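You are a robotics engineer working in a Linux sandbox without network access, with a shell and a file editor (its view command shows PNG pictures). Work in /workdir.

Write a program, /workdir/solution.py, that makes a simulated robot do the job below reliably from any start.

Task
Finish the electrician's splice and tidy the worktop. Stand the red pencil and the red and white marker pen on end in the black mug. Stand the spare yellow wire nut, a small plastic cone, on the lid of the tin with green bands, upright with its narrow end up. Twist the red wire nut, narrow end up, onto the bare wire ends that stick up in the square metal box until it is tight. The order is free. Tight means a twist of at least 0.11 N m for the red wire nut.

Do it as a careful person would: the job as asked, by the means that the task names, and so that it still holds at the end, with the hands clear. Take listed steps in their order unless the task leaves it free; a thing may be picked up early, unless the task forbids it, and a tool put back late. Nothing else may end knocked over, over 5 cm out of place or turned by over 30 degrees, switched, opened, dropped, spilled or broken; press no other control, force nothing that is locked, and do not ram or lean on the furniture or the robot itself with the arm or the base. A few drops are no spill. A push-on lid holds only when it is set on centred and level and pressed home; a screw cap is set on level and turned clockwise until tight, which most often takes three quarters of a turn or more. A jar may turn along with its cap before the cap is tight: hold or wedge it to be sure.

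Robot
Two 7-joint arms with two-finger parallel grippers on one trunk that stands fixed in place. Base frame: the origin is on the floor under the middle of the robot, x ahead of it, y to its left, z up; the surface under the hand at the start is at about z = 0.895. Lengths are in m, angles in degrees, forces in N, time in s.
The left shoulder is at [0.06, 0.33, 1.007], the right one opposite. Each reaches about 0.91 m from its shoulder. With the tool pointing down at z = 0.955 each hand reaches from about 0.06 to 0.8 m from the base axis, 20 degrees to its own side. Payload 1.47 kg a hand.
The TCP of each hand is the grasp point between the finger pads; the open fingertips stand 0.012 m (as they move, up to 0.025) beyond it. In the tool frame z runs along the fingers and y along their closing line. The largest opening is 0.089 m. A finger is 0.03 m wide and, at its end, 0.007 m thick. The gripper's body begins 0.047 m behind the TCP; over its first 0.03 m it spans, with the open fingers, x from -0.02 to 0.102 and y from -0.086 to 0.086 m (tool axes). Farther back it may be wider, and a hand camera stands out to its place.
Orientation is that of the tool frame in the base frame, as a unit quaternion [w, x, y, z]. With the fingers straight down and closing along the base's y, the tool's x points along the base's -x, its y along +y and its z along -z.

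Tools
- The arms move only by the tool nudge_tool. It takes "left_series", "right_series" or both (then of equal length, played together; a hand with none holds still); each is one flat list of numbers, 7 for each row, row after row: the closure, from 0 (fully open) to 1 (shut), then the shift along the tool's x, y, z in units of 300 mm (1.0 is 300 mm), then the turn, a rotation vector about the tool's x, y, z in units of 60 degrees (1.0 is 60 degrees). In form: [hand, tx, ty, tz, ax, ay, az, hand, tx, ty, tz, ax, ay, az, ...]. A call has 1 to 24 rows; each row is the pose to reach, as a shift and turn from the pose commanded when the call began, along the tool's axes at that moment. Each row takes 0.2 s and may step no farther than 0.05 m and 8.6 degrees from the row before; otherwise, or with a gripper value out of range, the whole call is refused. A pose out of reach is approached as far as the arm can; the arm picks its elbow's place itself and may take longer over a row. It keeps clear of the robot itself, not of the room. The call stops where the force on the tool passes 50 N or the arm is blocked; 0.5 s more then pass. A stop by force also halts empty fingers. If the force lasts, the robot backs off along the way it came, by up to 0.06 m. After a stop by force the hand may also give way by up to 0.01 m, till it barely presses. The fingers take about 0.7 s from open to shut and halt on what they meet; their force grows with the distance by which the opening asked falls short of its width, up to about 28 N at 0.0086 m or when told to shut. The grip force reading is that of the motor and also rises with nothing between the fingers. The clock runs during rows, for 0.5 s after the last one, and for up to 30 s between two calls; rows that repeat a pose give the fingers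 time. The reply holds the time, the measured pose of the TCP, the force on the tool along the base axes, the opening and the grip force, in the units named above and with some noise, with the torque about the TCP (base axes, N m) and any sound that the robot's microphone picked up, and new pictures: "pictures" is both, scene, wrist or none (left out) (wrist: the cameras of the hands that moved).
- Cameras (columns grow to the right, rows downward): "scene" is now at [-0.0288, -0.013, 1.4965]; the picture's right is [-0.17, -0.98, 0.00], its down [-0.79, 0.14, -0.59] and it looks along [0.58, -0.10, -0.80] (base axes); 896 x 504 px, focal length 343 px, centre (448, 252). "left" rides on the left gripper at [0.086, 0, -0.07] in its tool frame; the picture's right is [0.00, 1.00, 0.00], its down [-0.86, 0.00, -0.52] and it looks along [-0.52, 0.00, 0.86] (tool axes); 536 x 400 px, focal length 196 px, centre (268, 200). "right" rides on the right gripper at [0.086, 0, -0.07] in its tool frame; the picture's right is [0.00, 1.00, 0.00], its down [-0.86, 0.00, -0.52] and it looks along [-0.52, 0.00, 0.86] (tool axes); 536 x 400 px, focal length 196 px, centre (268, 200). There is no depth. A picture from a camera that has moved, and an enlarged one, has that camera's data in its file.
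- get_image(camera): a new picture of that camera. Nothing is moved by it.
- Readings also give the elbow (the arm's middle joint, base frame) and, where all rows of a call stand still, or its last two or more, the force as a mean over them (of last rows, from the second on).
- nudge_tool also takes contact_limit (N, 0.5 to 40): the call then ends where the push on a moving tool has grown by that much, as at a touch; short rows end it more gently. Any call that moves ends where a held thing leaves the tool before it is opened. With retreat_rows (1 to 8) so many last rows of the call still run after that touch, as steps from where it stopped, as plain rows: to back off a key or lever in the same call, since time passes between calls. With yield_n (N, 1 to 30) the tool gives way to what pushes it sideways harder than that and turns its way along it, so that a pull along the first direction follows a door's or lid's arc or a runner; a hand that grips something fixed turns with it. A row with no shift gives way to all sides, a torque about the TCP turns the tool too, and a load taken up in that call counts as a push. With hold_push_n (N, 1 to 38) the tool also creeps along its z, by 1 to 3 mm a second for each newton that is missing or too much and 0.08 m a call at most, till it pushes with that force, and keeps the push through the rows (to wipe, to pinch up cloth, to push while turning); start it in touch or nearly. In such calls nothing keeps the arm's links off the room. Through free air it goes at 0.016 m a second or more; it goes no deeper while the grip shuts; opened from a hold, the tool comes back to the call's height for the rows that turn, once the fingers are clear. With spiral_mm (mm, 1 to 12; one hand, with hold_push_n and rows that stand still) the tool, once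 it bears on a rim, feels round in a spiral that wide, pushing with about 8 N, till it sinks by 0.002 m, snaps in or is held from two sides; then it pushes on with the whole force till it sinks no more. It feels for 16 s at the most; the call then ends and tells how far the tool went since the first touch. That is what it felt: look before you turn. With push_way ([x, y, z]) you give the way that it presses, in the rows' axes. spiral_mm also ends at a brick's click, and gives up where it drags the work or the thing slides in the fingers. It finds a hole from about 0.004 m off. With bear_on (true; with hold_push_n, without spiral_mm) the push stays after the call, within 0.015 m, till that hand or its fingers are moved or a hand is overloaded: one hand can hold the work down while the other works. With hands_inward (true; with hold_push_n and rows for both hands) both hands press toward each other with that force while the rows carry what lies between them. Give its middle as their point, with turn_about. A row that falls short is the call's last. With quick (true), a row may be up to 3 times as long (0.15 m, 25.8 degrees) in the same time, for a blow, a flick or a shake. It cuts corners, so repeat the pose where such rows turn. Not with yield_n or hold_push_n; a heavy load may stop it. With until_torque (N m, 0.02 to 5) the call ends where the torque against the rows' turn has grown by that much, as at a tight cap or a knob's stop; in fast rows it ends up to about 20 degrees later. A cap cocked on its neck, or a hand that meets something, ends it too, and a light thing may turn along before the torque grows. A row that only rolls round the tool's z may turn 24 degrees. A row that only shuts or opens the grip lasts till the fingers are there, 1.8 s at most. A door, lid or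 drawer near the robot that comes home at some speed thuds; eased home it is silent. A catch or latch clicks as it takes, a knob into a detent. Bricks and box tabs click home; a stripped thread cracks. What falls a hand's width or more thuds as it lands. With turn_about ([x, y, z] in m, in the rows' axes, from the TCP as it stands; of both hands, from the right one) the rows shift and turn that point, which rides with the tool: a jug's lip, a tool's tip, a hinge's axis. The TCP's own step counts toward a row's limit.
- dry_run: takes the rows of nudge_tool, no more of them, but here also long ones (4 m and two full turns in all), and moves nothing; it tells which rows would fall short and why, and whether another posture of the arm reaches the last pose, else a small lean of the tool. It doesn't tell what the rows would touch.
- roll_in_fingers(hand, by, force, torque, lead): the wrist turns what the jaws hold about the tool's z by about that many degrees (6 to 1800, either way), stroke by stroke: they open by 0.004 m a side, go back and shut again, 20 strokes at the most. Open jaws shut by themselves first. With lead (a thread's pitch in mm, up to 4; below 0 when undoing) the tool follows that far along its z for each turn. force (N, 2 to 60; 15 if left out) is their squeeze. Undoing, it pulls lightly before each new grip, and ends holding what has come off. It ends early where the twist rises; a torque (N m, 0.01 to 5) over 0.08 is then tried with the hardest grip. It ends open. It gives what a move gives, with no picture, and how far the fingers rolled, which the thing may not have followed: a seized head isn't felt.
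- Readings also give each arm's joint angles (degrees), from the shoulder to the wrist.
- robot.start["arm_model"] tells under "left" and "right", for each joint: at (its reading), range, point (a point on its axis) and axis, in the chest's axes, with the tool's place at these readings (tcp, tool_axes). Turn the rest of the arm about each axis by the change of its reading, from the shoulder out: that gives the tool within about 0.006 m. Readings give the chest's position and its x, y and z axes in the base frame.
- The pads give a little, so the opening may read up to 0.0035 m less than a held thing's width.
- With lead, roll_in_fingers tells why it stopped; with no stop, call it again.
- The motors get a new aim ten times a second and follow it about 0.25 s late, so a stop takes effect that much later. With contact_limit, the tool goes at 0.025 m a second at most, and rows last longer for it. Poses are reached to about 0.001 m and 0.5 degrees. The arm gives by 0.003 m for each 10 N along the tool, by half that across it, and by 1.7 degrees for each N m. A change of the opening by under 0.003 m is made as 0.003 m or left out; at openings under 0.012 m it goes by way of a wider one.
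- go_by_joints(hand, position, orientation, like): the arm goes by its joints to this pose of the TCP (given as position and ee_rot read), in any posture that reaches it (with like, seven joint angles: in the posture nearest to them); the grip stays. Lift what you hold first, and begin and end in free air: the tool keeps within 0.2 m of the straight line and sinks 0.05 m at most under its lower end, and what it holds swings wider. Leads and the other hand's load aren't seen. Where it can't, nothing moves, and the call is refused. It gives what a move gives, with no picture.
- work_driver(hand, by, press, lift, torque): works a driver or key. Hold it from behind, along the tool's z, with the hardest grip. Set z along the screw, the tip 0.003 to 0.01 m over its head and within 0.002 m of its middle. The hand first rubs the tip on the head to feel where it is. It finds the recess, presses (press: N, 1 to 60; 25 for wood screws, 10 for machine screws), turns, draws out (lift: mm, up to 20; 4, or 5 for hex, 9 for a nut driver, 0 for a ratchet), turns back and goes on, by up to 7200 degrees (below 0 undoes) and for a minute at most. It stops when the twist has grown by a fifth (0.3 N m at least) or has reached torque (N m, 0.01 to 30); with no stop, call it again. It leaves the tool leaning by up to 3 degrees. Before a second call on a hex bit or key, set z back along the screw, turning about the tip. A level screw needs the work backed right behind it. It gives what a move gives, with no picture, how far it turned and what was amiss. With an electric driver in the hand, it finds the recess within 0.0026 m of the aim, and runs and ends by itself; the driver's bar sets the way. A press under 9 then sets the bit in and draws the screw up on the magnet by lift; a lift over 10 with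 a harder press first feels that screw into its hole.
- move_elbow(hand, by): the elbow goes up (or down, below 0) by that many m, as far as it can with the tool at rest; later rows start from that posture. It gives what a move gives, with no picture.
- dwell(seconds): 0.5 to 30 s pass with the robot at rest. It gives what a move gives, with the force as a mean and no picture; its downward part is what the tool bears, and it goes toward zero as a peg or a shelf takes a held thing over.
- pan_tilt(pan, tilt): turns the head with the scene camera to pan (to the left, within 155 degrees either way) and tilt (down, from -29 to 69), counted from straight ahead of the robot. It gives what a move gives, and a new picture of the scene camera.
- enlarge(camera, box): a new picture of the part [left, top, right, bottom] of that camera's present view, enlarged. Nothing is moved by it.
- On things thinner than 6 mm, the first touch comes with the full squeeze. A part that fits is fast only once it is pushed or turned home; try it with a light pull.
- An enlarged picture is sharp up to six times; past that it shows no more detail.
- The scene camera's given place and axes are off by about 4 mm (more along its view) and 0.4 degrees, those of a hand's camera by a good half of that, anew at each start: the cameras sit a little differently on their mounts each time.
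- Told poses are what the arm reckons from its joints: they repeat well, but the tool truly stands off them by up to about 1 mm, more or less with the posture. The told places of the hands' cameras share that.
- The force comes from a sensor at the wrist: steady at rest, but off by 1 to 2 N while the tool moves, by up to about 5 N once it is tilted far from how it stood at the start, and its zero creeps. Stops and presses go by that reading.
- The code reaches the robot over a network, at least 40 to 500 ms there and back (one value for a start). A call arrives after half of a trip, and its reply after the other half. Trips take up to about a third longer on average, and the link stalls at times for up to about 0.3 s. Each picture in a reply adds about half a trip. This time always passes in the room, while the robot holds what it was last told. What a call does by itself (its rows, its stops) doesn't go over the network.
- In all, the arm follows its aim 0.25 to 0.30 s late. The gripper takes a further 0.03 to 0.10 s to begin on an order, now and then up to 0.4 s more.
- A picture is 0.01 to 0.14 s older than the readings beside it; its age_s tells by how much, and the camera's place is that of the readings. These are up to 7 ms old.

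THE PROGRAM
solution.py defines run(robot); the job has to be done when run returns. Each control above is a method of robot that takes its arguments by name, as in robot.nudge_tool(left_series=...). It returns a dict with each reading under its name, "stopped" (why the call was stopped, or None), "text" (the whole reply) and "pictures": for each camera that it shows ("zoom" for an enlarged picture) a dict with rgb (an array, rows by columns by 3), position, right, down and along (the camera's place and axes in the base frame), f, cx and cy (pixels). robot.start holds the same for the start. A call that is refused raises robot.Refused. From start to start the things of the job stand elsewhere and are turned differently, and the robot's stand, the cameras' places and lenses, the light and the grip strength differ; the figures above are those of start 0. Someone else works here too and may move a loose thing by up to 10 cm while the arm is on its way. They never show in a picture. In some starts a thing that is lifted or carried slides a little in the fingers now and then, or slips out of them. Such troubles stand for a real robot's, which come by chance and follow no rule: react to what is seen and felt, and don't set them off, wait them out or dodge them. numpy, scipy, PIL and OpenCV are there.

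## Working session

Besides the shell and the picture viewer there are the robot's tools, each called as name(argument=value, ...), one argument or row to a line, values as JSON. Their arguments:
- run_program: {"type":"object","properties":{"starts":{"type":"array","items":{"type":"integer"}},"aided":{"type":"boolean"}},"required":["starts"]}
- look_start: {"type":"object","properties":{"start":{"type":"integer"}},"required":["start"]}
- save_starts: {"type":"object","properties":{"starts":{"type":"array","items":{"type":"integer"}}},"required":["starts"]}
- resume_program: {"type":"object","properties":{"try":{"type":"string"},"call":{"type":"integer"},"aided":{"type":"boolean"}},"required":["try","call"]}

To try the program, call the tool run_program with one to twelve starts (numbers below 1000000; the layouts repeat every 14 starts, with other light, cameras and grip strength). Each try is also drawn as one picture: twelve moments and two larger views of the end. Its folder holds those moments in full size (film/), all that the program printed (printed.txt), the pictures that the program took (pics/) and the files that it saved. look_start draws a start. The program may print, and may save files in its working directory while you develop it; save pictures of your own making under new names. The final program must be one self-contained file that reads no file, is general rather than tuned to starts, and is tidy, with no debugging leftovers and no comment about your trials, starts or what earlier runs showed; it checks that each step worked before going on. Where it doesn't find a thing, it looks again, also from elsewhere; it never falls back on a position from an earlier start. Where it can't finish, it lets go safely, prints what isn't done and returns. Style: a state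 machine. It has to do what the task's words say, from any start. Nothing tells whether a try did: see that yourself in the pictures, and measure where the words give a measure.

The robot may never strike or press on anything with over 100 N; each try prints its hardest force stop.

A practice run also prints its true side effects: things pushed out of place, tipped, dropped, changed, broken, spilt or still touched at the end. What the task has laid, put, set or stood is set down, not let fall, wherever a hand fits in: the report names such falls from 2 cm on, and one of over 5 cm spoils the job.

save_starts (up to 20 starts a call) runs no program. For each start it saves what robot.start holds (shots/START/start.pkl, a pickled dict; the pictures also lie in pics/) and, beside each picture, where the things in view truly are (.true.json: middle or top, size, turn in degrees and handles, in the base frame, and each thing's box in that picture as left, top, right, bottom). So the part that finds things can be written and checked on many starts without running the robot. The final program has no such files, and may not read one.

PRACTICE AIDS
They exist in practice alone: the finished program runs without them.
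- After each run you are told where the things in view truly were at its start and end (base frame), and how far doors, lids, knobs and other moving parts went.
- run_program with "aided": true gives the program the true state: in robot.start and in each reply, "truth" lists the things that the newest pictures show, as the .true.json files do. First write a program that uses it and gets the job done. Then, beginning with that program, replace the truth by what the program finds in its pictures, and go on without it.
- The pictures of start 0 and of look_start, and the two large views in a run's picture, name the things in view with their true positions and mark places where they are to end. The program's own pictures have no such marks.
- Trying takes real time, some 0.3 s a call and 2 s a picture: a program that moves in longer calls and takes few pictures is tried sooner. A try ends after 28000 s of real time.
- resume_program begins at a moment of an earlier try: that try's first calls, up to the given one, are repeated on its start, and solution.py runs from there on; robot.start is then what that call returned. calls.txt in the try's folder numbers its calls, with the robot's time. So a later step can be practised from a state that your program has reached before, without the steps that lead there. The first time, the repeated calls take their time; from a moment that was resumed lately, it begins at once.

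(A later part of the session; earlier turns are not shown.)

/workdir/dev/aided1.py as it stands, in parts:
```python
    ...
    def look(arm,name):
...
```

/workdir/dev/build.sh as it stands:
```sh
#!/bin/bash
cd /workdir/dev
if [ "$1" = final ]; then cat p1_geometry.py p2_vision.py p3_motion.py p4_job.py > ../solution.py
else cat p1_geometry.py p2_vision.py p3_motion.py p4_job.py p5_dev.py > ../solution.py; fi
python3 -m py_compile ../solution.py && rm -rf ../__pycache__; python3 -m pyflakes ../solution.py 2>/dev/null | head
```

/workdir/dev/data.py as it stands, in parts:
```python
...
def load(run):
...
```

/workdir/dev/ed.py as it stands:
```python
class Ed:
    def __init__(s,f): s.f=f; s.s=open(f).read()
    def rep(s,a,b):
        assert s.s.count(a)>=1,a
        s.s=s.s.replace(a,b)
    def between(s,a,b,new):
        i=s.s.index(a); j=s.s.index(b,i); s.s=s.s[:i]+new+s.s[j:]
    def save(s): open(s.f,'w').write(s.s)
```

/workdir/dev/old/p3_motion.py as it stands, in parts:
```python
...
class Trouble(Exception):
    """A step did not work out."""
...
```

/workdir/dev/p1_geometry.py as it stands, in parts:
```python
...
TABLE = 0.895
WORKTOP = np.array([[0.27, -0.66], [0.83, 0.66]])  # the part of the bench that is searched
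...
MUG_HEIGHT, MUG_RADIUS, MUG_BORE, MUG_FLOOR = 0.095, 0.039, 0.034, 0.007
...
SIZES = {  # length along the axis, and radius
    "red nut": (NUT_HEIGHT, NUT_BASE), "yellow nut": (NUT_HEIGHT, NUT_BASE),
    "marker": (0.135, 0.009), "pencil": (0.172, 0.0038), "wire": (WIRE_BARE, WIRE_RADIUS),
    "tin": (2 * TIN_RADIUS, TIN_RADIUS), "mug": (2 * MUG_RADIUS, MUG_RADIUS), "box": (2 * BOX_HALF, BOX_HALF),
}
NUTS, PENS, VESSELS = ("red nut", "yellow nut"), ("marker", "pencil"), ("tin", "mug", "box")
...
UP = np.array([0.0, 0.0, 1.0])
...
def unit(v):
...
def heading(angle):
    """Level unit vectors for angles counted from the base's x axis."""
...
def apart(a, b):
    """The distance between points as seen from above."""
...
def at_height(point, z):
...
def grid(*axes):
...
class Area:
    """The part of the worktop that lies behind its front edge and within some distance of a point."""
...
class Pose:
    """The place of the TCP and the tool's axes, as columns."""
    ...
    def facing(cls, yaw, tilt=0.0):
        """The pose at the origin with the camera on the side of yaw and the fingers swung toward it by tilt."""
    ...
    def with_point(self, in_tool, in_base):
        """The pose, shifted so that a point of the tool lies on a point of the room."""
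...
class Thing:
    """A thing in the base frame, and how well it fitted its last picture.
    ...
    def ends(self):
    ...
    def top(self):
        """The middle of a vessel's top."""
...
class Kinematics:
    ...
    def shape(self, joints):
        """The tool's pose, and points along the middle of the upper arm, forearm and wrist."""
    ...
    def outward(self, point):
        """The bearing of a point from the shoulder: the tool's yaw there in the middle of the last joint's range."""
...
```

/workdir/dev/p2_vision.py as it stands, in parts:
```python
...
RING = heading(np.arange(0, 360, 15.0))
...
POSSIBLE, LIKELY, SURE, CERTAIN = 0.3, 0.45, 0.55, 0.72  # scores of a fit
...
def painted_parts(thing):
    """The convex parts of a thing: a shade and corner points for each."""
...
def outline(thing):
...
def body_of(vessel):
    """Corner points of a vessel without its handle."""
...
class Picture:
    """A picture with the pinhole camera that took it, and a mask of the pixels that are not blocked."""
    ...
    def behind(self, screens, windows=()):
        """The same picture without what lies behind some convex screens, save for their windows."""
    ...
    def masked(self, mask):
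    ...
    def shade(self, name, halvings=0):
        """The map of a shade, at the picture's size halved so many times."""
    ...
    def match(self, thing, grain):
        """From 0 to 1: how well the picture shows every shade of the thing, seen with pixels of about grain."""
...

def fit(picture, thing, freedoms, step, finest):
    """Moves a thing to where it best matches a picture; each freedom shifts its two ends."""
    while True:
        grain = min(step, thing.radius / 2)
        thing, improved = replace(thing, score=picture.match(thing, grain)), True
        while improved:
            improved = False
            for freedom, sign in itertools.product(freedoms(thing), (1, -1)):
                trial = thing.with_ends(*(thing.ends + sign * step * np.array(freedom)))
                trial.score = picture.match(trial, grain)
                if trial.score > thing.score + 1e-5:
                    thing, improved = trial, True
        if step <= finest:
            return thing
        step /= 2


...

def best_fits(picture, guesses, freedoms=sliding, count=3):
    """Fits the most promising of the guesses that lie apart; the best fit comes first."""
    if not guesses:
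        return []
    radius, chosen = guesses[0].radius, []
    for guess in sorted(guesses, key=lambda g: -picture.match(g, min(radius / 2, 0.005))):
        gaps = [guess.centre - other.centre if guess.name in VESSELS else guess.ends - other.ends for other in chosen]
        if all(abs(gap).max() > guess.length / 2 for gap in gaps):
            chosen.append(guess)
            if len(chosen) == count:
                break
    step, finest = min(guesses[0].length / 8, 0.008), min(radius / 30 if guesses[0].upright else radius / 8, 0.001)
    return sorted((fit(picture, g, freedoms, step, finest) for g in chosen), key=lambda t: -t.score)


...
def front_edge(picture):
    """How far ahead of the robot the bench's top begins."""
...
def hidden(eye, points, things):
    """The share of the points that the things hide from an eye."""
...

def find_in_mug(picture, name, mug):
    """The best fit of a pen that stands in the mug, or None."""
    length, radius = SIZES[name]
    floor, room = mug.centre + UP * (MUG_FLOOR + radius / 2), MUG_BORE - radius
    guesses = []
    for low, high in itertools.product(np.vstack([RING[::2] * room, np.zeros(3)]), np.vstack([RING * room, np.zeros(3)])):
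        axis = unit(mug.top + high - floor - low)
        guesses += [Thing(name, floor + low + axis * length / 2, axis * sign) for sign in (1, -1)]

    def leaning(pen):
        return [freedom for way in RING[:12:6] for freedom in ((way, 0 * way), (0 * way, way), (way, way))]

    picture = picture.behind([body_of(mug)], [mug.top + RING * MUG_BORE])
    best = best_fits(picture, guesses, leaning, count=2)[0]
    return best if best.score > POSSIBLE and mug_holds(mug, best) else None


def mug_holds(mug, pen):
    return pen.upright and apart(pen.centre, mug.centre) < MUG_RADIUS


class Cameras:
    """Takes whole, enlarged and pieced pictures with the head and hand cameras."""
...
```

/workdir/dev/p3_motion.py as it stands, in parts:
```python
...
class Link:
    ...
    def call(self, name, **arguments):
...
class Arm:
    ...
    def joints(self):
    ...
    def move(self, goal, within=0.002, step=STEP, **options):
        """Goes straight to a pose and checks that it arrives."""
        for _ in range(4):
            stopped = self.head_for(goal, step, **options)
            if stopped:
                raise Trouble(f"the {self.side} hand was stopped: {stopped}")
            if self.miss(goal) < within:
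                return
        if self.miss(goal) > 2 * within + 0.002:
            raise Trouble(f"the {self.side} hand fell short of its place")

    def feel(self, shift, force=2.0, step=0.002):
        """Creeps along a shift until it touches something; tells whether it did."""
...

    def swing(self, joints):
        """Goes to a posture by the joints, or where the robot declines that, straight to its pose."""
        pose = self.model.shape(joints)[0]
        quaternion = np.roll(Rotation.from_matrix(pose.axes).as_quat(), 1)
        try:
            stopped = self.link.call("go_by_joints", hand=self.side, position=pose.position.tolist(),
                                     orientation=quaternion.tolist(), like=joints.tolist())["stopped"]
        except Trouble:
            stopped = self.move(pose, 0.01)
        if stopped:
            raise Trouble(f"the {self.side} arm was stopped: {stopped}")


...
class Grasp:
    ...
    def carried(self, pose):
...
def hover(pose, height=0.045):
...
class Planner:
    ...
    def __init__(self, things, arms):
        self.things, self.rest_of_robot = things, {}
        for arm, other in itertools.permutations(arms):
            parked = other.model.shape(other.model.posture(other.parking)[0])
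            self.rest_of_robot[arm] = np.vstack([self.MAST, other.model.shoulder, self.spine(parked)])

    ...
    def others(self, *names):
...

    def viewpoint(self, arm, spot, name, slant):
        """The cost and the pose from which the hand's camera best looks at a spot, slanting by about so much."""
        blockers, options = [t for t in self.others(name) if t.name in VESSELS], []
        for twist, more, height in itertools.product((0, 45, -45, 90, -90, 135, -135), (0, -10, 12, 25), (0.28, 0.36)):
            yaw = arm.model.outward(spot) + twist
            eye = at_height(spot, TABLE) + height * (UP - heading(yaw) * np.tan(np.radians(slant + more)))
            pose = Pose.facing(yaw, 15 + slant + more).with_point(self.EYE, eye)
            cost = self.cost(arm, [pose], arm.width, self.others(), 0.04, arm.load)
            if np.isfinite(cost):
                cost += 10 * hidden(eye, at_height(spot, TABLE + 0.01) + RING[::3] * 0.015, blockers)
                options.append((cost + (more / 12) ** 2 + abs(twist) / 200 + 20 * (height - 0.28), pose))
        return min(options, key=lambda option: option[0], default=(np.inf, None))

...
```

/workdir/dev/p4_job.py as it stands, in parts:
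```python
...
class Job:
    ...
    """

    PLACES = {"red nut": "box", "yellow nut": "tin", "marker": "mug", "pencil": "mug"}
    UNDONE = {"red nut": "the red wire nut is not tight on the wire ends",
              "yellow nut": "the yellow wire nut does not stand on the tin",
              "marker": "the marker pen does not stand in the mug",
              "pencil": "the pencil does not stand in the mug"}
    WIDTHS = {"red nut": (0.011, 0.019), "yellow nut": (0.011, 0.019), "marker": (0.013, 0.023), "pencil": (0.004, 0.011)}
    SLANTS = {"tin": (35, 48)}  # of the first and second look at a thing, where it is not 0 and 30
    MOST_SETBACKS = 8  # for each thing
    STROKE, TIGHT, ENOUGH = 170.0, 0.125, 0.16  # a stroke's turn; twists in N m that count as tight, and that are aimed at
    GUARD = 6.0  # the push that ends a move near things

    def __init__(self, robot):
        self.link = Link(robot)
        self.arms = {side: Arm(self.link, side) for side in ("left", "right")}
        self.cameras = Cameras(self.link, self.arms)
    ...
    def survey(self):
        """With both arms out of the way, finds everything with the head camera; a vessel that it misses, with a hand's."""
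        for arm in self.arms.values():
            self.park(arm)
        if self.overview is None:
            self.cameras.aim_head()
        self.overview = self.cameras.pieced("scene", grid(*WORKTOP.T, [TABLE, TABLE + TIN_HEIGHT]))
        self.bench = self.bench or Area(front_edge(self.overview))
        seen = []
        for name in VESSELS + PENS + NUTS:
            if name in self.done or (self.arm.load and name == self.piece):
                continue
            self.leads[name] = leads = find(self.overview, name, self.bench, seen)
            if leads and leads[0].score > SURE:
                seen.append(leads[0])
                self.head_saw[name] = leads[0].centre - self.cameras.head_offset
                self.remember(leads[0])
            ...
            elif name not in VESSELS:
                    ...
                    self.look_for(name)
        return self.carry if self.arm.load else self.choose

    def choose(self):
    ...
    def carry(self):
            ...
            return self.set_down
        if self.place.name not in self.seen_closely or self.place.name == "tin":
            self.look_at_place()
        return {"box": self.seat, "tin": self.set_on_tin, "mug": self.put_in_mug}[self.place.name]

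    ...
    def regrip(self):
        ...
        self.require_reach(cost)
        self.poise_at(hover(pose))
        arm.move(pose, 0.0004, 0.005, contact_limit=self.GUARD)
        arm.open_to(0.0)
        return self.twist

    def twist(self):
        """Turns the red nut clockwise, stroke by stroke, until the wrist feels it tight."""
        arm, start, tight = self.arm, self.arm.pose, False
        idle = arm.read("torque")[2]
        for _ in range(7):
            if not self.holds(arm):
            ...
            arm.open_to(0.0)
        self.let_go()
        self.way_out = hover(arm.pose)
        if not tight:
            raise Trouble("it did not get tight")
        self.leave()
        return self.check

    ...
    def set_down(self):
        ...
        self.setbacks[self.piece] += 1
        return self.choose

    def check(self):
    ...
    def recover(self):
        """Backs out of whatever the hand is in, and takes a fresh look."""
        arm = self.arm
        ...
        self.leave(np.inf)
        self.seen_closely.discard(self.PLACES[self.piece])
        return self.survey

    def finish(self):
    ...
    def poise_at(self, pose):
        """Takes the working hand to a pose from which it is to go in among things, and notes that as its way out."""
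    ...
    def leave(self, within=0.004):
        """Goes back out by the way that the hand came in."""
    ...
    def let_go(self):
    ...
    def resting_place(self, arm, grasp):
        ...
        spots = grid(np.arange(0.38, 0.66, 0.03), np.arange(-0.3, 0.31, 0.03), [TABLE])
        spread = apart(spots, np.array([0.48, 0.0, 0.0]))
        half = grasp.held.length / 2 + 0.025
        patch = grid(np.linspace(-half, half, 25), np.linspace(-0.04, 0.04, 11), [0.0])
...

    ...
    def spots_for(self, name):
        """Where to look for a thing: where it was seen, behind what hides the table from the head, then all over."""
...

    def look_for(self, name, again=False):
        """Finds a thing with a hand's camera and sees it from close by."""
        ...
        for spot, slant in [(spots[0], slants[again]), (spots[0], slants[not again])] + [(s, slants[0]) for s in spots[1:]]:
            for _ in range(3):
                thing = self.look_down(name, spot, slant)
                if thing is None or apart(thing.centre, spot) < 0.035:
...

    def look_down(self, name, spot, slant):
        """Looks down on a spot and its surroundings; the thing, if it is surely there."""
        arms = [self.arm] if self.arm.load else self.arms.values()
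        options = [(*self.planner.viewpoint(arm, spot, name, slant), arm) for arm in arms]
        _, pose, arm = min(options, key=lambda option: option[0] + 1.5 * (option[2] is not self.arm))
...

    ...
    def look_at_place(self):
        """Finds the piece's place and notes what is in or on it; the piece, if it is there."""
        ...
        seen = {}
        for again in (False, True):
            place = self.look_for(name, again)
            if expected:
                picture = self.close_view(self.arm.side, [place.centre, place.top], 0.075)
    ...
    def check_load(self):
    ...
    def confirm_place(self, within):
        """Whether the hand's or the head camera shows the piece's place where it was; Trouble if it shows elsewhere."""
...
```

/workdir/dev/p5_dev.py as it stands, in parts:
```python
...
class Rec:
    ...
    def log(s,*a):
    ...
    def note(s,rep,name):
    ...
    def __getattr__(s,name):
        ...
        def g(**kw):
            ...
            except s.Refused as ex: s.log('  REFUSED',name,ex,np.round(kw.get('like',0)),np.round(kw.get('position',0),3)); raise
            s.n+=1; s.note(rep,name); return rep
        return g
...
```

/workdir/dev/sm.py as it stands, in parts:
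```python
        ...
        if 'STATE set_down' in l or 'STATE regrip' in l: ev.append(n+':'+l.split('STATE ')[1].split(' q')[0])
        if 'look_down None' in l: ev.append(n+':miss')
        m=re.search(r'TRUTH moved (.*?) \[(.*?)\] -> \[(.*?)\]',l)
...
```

```bash
cd /workdir/dev; python3 - <<'EOF'
from ed import Ed
e=Ed('p2_vision.py')
e.rep('''def fit(picture, thing, freedoms, step, finest):
    """Moves a thing to where it best matches a picture; each freedom shifts its two ends."""''','''def fit(picture, thing, freedoms, possible, step, finest):
    """Moves a thing to the possible place where it best matches a picture; each freedom shifts its two ends."""''')
e.rep('''                trial.score = picture.match(trial, grain)
''','''                trial.score = picture.match(trial, grain) if possible(trial) else 0.0
''')
e.rep("def best_fits(picture, guesses, freedoms=sliding, count=3):","def best_fits(picture, guesses, freedoms=sliding, possible=lambda thing: True, count=3):")
e.rep("fit(picture, g, freedoms, step, finest)","fit(picture, g, freedoms, possible, step, finest)")
e.between('def find_in_mug(','def mug_holds','''def find_in_mug(picture, name, mug):
    """The best fit of a pen that stands in the mug, or None."""
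    length, radius = SIZES[name]
    floor, room = mug.centre + UP * (MUG_FLOOR + radius / 2), MUG_BORE - radius
    guesses = []
    for low, high in itertools.product(np.vstack([RING[::2] * room, np.zeros(3)]), np.vstack([RING * room, np.zeros(3)])):
        axis = unit(mug.top + high - floor - low)
        guesses += [Thing(name, floor + low + axis * length / 2, axis * sign) for sign in (1, -1)]

    def leaning(pen):
        return [freedom for way in RING[:12:6] for freedom in ((way, 0 * way), (0 * way, way), (way, way))]

    def fits_bore(pen):
        shaft = pen.centre + np.outer([floor[2], mug.top[2]] - pen.centre[2], pen.axis / pen.axis[2])
        return apart(shaft, mug.centre).max() < room + 0.007

    picture = picture.behind([body_of(mug)], [mug.top + RING * MUG_BORE])
    best = best_fits(picture, guesses, leaning, fits_bore, count=2)[0]
    return best if best.score > POSSIBLE else None


''')
e.save()
EOF
cat > t_mug3.py <<'EOF'
from common import *
import pickle,common
from multiprocessing import Pool
S=pickle.load(open('/tmp/mugset.pkl','rb'))
def fat(t,m): 
    return (outline(t)[::2,None]+grid(*[[-m,m]]*3)).reshape(-1,3)
def job(i):
    r,n,src,tag,tr,p,m=S[i]
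    P=Picture(*p[:5]); P.masks=[p[5].astype(np.float32)]; mug=Thing('mug',*m)
    t=time.time()
    M=find_in_mug(P,'marker',mug)
    s=lambda x: round(x.score,2) if x else 0
    A=[s(find_in_mug(P.behind([fat(M,m)]) if M else P,'pencil',mug)) for m in (0.001,0.003)]
    return (r,n,src,tag,tr['marker'],bool(tr['pencil']),s(M),*A,round(time.time()-t,1))
idx=[i for i,x in enumerate(S) if not(x[3].startswith('finish') and 'nut' in x[3] and 0)]
with Pool(2) as p: R=p.map(job,idx)
pickle.dump(R,open('/tmp/mugres.pkl','wb'))
for hand in (1,0):
  for b in (0,1):
    X=[(i,x) for i,x in enumerate(R) if (x[2]!='scene')==hand and x[5]==b]
    if not X: continue
    print('hand',hand,'pencil',b,len(X))
    for k,nm in zip(range(6,9),('M','P1','P3')):
        v=sorted([(x[k],i) for i,x in X]); 
        print('   ',nm,' '.join(f'{a}#{i}' for a,i in (v[:22] if b or k==6 else v[-10:])))
print(np.mean([x[-1] for x in R]))
EOF
time python3 t_mug3.py
```

```text
hand 1 pencil 0 94
    M 0.43#144 0.62#36 0.62#37 0.65#65 0.66#64 0.75#123 0.77#107 0.77#108 0.77#133 0.78#82 0.78#83 0.78#117 0.79#40 0.79#41 0.79#118 0.79#170 0.79#172 0.8#0 0.8#2 0.8#15 0.8#16 0.8#17
    P1 0#185 0#186 0#190 0#191 0.31#59 0.31#181 0.42#108 0.44#107 0.46#123 0.83#144
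    P3 0#179 0#180 0#185 0#186 0#190 0#191 0.31#59 0.31#158 0.33#181 0.74#144
hand 1 pencil 1 48
    M 0.54#38 0.58#182 0.59#80 0.6#66 0.61#136 0.62#79 0.63#149 0.67#99 0.69#85 0.7#119 0.71#42 0.72#164 0.73#75 0.74#56 0.74#100 0.75#84 0.76#62 0.76#104 0.76#150 0.76#175 0.76#183 0.76#187
    P1 0#32 0#52 0#92 0#129 0#140 0#168 0.3#71 0.33#80 0.34#124 0.35#174 0.42#42 0.43#23 0.46#24 0.46#109 0.5#154 0.5#187 0.52#79 0.54#114 0.59#84 0.59#183 0.61#160 0.64#61
    P3 0#32 0#52 0#80 0#92 0#129 0#140 0#168 0.3#71 0.35#124 0.37#79 0.38#174 0.44#42 0.46#23 0.47#149 0.48#24 0.5#100 0.51#154 0.54#114 0.56#75 0.56#187 0.57#109 0.57#183
hand 0 pencil 0 2
    M 0.77#28 0.86#146
    P1 0#28 0#146
    P3 0#28 0#146
hand 0 pencil 1 51
    M 0#13 0#14 0.44#53 0.46#130 0.46#141 0.47#101 0.48#165 0.56#57 0.56#125 0.56#194 0.61#110 0.62#111 0.63#63 0.65#76 0.65#137 0.66#189 0.67#188 0.68#193 0.69#25 0.7#19 0.72#20 0.72#155
    P1 0#13 0#25 0#43 0#44 0#63 0#72 0#76 0#81 0#101 0#110 0#120 0#121 0#130 0#189 0.45#165 0.47#39 0.47#53 0.47#137 0.48#194 0.49#9 0.51#193 0.52#8
    P3 0#13 0#25 0#43 0#44 0#63 0#72 0#76 0#81 0#101 0#110 0#120 0#121 0#130 0#137 0#194 0.33#188 0.39#9 0.39#189 0.41#193 0.47#39 0.47#53 0.5#20
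0.7984615384615386
real	1m20.043s
user	2m33.546s
sys	0m1.692s
```

```bash
cd /workdir/dev; sed -i 's/^def job(i):/if len(sys.argv)>1: PAINT["pencil"]+=[(None,[(s*0.0675,0.0036),(s*0.084,0.003)]) for s in (1,-1)]\ndef job(i):/' t_mug3.py; python3 t_mug3.py 1 | grep -v "  M "
```

```text
hand 1 pencil 0 94
    P1 0.65#144 0.67#142 0.69#29 0.73#16 0.75#27 0.75#54 0.75#166 0.77#95 0.77#143 0.85#83
    P3 0#186 0#190 0#191 0.41#152 0.43#185 0.51#107 0.52#108 0.67#144 0.91#60 0.93#118
hand 1 pencil 1 48
    P1 0#32 0#52 0#71 0#92 0#168 0.38#174 0.39#42 0.43#109 0.5#187 0.51#61 0.52#104 0.58#75 0.6#79 0.62#160 0.63#182 0.65#114 0.65#159 0.66#85 0.66#150 0.66#175 0.66#183 0.69#3
    P3 0#52 0#71 0#92 0#168 0.32#32 0.41#174 0.43#42 0.48#79 0.52#109 0.54#61 0.55#104 0.6#187 0.62#160 0.64#84 0.65#114 0.65#150 0.66#159 0.67#149 0.67#175 0.69#85 0.69#100 0.7#3
hand 0 pencil 0 2
    P1 0#28 0.35#146
    P3 0#28 0#146
hand 0 pencil 1 51
    P1 0#13 0#43 0#63 0#72 0#110 0#120 0#130 0#188 0.3#81 0.34#25 0.36#101 0.39#76 0.4#121 0.42#44 0.43#137 0.44#189 0.45#39 0.53#53 0.58#9 0.63#8 0.64#176 0.64#177
    P3 0#13 0#25 0#43 0#44 0#63 0#72 0#81 0#101 0#110 0#120 0#121 0#130 0#188 0.39#76 0.45#39 0.5#137 0.53#53 0.59#194 0.6#9 0.62#111 0.64#8 0.64#189
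0.9646153846153848
```

```bash
cd /workdir/dev; python3 - <<'EOF'
from ed import Ed
e=Ed('p2_vision.py')
e.rep('''def find_in_mug(picture, name, mug):
    """The best fit of a pen that stands in the mug, or None."""
    length, radius = SIZES[name]
''','''def find_in_mug(picture, name, mug):
    """The best fit of a pen that stands in the mug, or None. The marker's red is never taken for the pencil."""
    marker = find_in_mug(picture, "marker", mug) if name == "pencil" else None
    if marker:
        parts = [(points[::2, None] + grid(*[[-0.003, 0.003]] * 3)).reshape(-1, 3) for _, points in painted_parts(marker)]
        beside_barrel = picture.behind(parts[1:2]).masks[0]
        picture = picture.behind(parts[::2]).masked(np.maximum(beside_barrel, picture.shade("red")))
    length, radius = SIZES[name]
''')
e.rep('''    best = best_fits(picture, guesses, leaning, fits_bore, count=2)[0]
    return best if best.score > POSSIBLE else None''','''    best = best_fits(picture, guesses, leaning, fits_bore, count=2)[0]
    return best if best.score > LIKELY else None''')
e.save()
EOF
cat > t_mug3.py <<'EOF'
from common import *
import pickle,common
from multiprocessing import Pool
common.LIKELY=0.3
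S=pickle.load(open('/tmp/mugset.pkl','rb'))
def job(i):
    r,n,src,tag,tr,p,m=S[i]
    P=Picture(*p[:5]); P.masks=[p[5].astype(np.float32)]; mug=Thing('mug',*m)
    t=time.time()
    s=lambda x: round(x.score,2) if x else 0
    return (r,n,src,tag,tr['marker'],bool(tr['pencil']),s(find_in_mug(P,'pencil',mug)),round(time.time()-t,1))
with Pool(2) as p: R=p.map(job,range(len(S)))
for hand in (1,0):
  for b in (0,1):
    X=[(i,x) for i,x in enumerate(R) if (x[2]!='scene')==hand and x[5]==b]
    print('hand',hand,'pencil',b,len(X))
    v=sorted([(x[6],i) for i,x in X]); 
    print('   ',' '.join(f'{a}#{i}' for a,i in (v[:22] if b else v[-10:])))
print(np.mean([x[-1] for x in R]))
EOF
time python3 t_mug3.py
```

```text
hand 1 pencil 0 94
    0#178 0#179 0#180 0#185 0#186 0#190 0#191 0.31#158 0.33#181 0.76#144
hand 1 pencil 1 48
    0#32 0#52 0#92 0#129 0#140 0#168 0.3#71 0.35#124 0.38#174 0.44#42 0.46#23 0.49#24 0.5#79 0.5#100 0.51#154 0.54#114 0.56#187 0.57#109 0.58#75 0.58#183 0.59#61 0.61#84
hand 0 pencil 0 2
    0#28 0#146
hand 0 pencil 1 51
    0#13 0#63 0#76 0#81 0#101 0#120 0#121 0.32#188 0.32#194 0.39#9 0.4#189 0.42#44 0.43#43 0.47#39 0.47#193 0.49#137 0.52#8 0.54#20 0.54#25 0.58#19 0.59#14 0.59#184
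0.5605128205128205
real	0m56.542s
user	1m47.322s
sys	0m1.509s
```

```bash
cd /workdir/dev; python3 - <<'EOF'
from ed import Ed
e=Ed('p3_motion.py')
e.between('    def swing(self, joints):','''        if stopped:
            raise Trouble(f"the {self.side} arm was stopped''','''    def swing(self, joints, splits=2):
        """Goes to a posture by the joints; where the robot declines that, by halves, and at last straight."""
        pose = self.model.shape(joints)[0]
        quaternion = np.roll(Rotation.from_matrix(pose.axes).as_quat(), 1)
        try:
            stopped = self.link.call("go_by_joints", hand=self.side, position=pose.position.tolist(),
                                     orientation=quaternion.tolist(), like=joints.tolist())["stopped"]
        except Trouble:
            if not splits:
                return self.move(pose, 0.01)
            self.swing((self.joints + joints) / 2, splits - 1)
            return self.swing(joints, splits - 1)
''')
e.rep('''        self.things, self.rest_of_robot = things, {}
''','''        self.things, self.rest_of_robot, self.front = things, {}, WORKTOP[0, 0]
''')
e.between('    def viewpoint(','        return min(options, key=lambda option: option[0], default=(np.inf, None))','''    def viewpoint(self, arm, spot, name, slant, side):
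        """The cost and the pose from which the hand's camera best looks at a spot, slanting by about so much.

        A side of 1 or -1 asks for a look from that side. A load is kept over the bench.
        """
        blockers, options = [t for t in self.others(name) if t.name in VESSELS], []
        twists = side * np.array([60, 90, 120]) if side else (0, 45, -45, 90, -90, 135, -135)
        for twist, more, height in itertools.product(twists, (0, -10, 12, 25), (0.28, 0.36)):
            yaw = arm.model.outward(spot) + twist
            eye = at_height(spot, TABLE) + height * (UP - heading(yaw) * np.tan(np.radians(slant + more)))
            pose = Pose.facing(yaw, 15 + slant + more).with_point(self.EYE, eye)
            cost = self.cost(arm, [pose], arm.width, self.others(), 0.04, arm.load)
            if np.isfinite(cost):
                cost += 10 * hidden(eye, at_height(spot, TABLE + 0.01) + RING[::3] * 0.015, blockers)
                cost += 30 * max(0.0, self.front + 0.12 - pose.position[0]) if arm.load else 0.0
                options.append((cost + (more / 12) ** 2 + abs(twist) / 200 + 20 * (height - 0.28), pose))
''')
e.save()
e=Ed('p4_job.py')
e.rep('''        self.bench = self.bench or Area(front_edge(self.overview))
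        seen = []
        for name in VESSELS + PENS + NUTS:
            if name in self.done or (self.arm.load and name == self.piece):
                continue
''','''        self.bench = self.bench or Area(front_edge(self.overview))
        self.planner.front = self.bench.front
        seen = []
        for name in VESSELS + PENS + NUTS:
            if name in self.done:
                continue
''')
e.rep("        return self.carry if self.arm.load else self.choose\n","        return self.choose\n")
e.rep('''        if self.place.name not in self.seen_closely or self.place.name == "tin":
            self.look_at_place()
''','''        if self.place.name not in self.seen_closely and not (self.place.name == "tin" and self.confirm_place(0.02)):
            self.look_at_place()
''')
e.rep('''        self.poise_at(hover(pose))
        self.check_load()
        arm.move(hover(pose, 0.012), 0.002, 0.005, contact_limit=self.GUARD)
        if not arm.feel(-UP * 0.022):
            raise Trouble("the lid was not felt")
        self.confirm_place(0.025)
        self.let_go()
''','''        self.poise_at(hover(pose))
        self.check_load()
        seen = self.confirm_place(0.02)
        arm.move(hover(pose, 0.012), 0.002, 0.005, contact_limit=self.GUARD)
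        if not arm.feel(-UP * 0.022):
            raise Trouble("the lid was not felt")
        if not (self.confirm_place(0.025) or seen or arm.load.misses):
            raise Trouble("the tin is not seen under it")
        self.let_go()
''')
e.rep('''        self.let_go()
        self.leave()
        self.setbacks[self.piece] += 1
        return self.choose
''','''        self.let_go()
        self.sent.discard(self.piece)
        self.leave()
        self.setbacks[self.piece] += 1
        return self.choose
''')
e.rep('''"""Backs out of whatever the hand is in, and takes a fresh look."""''','''"""Backs out of whatever the hand is in; then tries anew with what it still holds, or takes a fresh look."""''')
e.rep('''        self.seen_closely.discard(self.PLACES[self.piece])
        return self.survey
''','''        self.seen_closely.discard(self.PLACES[self.piece])
        return self.carry if arm.load else self.survey
''')
e.between('    def look_for(self','            for _ in range(3):','''    def look_for(self, name, glance=0):
        """Finds a thing with a hand's camera and sees it from close by; each glance begins with another view."""
        steep, flat = self.SLANTS.get(name, (0, 30))
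        views, spots = [(steep, 0), (flat, 0), (flat, 1), (flat, -1)], self.spots_for(name)
        for spot, view in [(spots[0], views[glance]), (spots[0], views[not glance])] + [(s, views[0]) for s in spots[1:]]:
''')
e.rep("thing = self.look_down(name, spot, slant)","thing = self.look_down(name, spot, *view)")
e.rep("def look_down(self, name, spot, slant):","def look_down(self, name, spot, slant, side):")
e.rep("self.planner.viewpoint(arm, spot, name, slant)","self.planner.viewpoint(arm, spot, name, slant, side)")
e.rep('''        for again in (False, True):
            place = self.look_for(name, again)
''','''        for glance in range(4):
            place = self.look_for(name, glance)
''')
e.rep("# of the first and second look at a thing, where it is not 0 and 30","# of the steeper and the flatter look at a thing, where they are not 0 and 30")
e.save()
EOF
./build.sh; cd ..; grep -n "misses" dev/p4_job.py
```

```text
53:        """With both arms out of the way, finds everything with the head camera; a vessel that it misses, with a hand's."""
139:        if self.detour or self.arm.load.misses >= 2 or self.setbacks[self.piece] >= self.MOST_SETBACKS:
214:        if not (self.confirm_place(0.025) or seen or arm.load.misses):
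233:        if not (self.confirm_place(0.02) or seen or arm.load.misses):
275:            arm.load.misses += 1
```

```bash
cd /workdir/dev; python3 - <<'EOF'
from ed import Ed
e=Ed('p4_job.py')
e.rep('''        self.poise_at(hover(pose))
        arm.move(hover(pose, 0.012), 0.002, 0.005, contact_limit=self.GUARD)
        if not arm.feel(-UP * 0.022):
            raise Trouble("the table was not felt")
''','''        self.shunned.append(arm.load.carried(pose).centre)
        self.poise_at(hover(pose))
        arm.move(hover(pose, 0.012), 0.002, 0.005, contact_limit=self.GUARD)
        if not arm.feel(-UP * 0.022):
            raise Trouble("the table was not felt")
''')
e.rep('''        self.setbacks[self.piece] += 1
        return self.choose
''','''        self.setbacks[self.piece] += 1
        return self.survey
''')
e.rep('''        spread = apart(spots, np.array([0.48, 0.0, 0.0]))
''','''        spread = apart(spots, np.array([0.48, 0.0, 0.0])) + sum(0.2 * (apart(spots, tried) < 0.05) for tried in self.shunned)
''')
e.save()
e=Ed('p5_dev.py')
e.rep("            s.n+=1; s.note(rep,name); return rep","""            s.n+=1; s.note(rep,name); J=s.job
            if J and J.arm.load and name=='go_by_joints':
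                p=np.array(s.last[J.arm.side+'_position'])
                s.log('   carried at',p.round(3),'EDGE' if p[0]<J.bench.front+0.04 else '')
            return rep""")
e.save()
e=Ed('sm.py')
e.rep("        if 'look_down None' in l","        if 'EDGE' in l: ev.append(n+':edge')\n        if 'look_down None' in l")
e.save()
EOF
./build.sh
```

```text
(no output)
```

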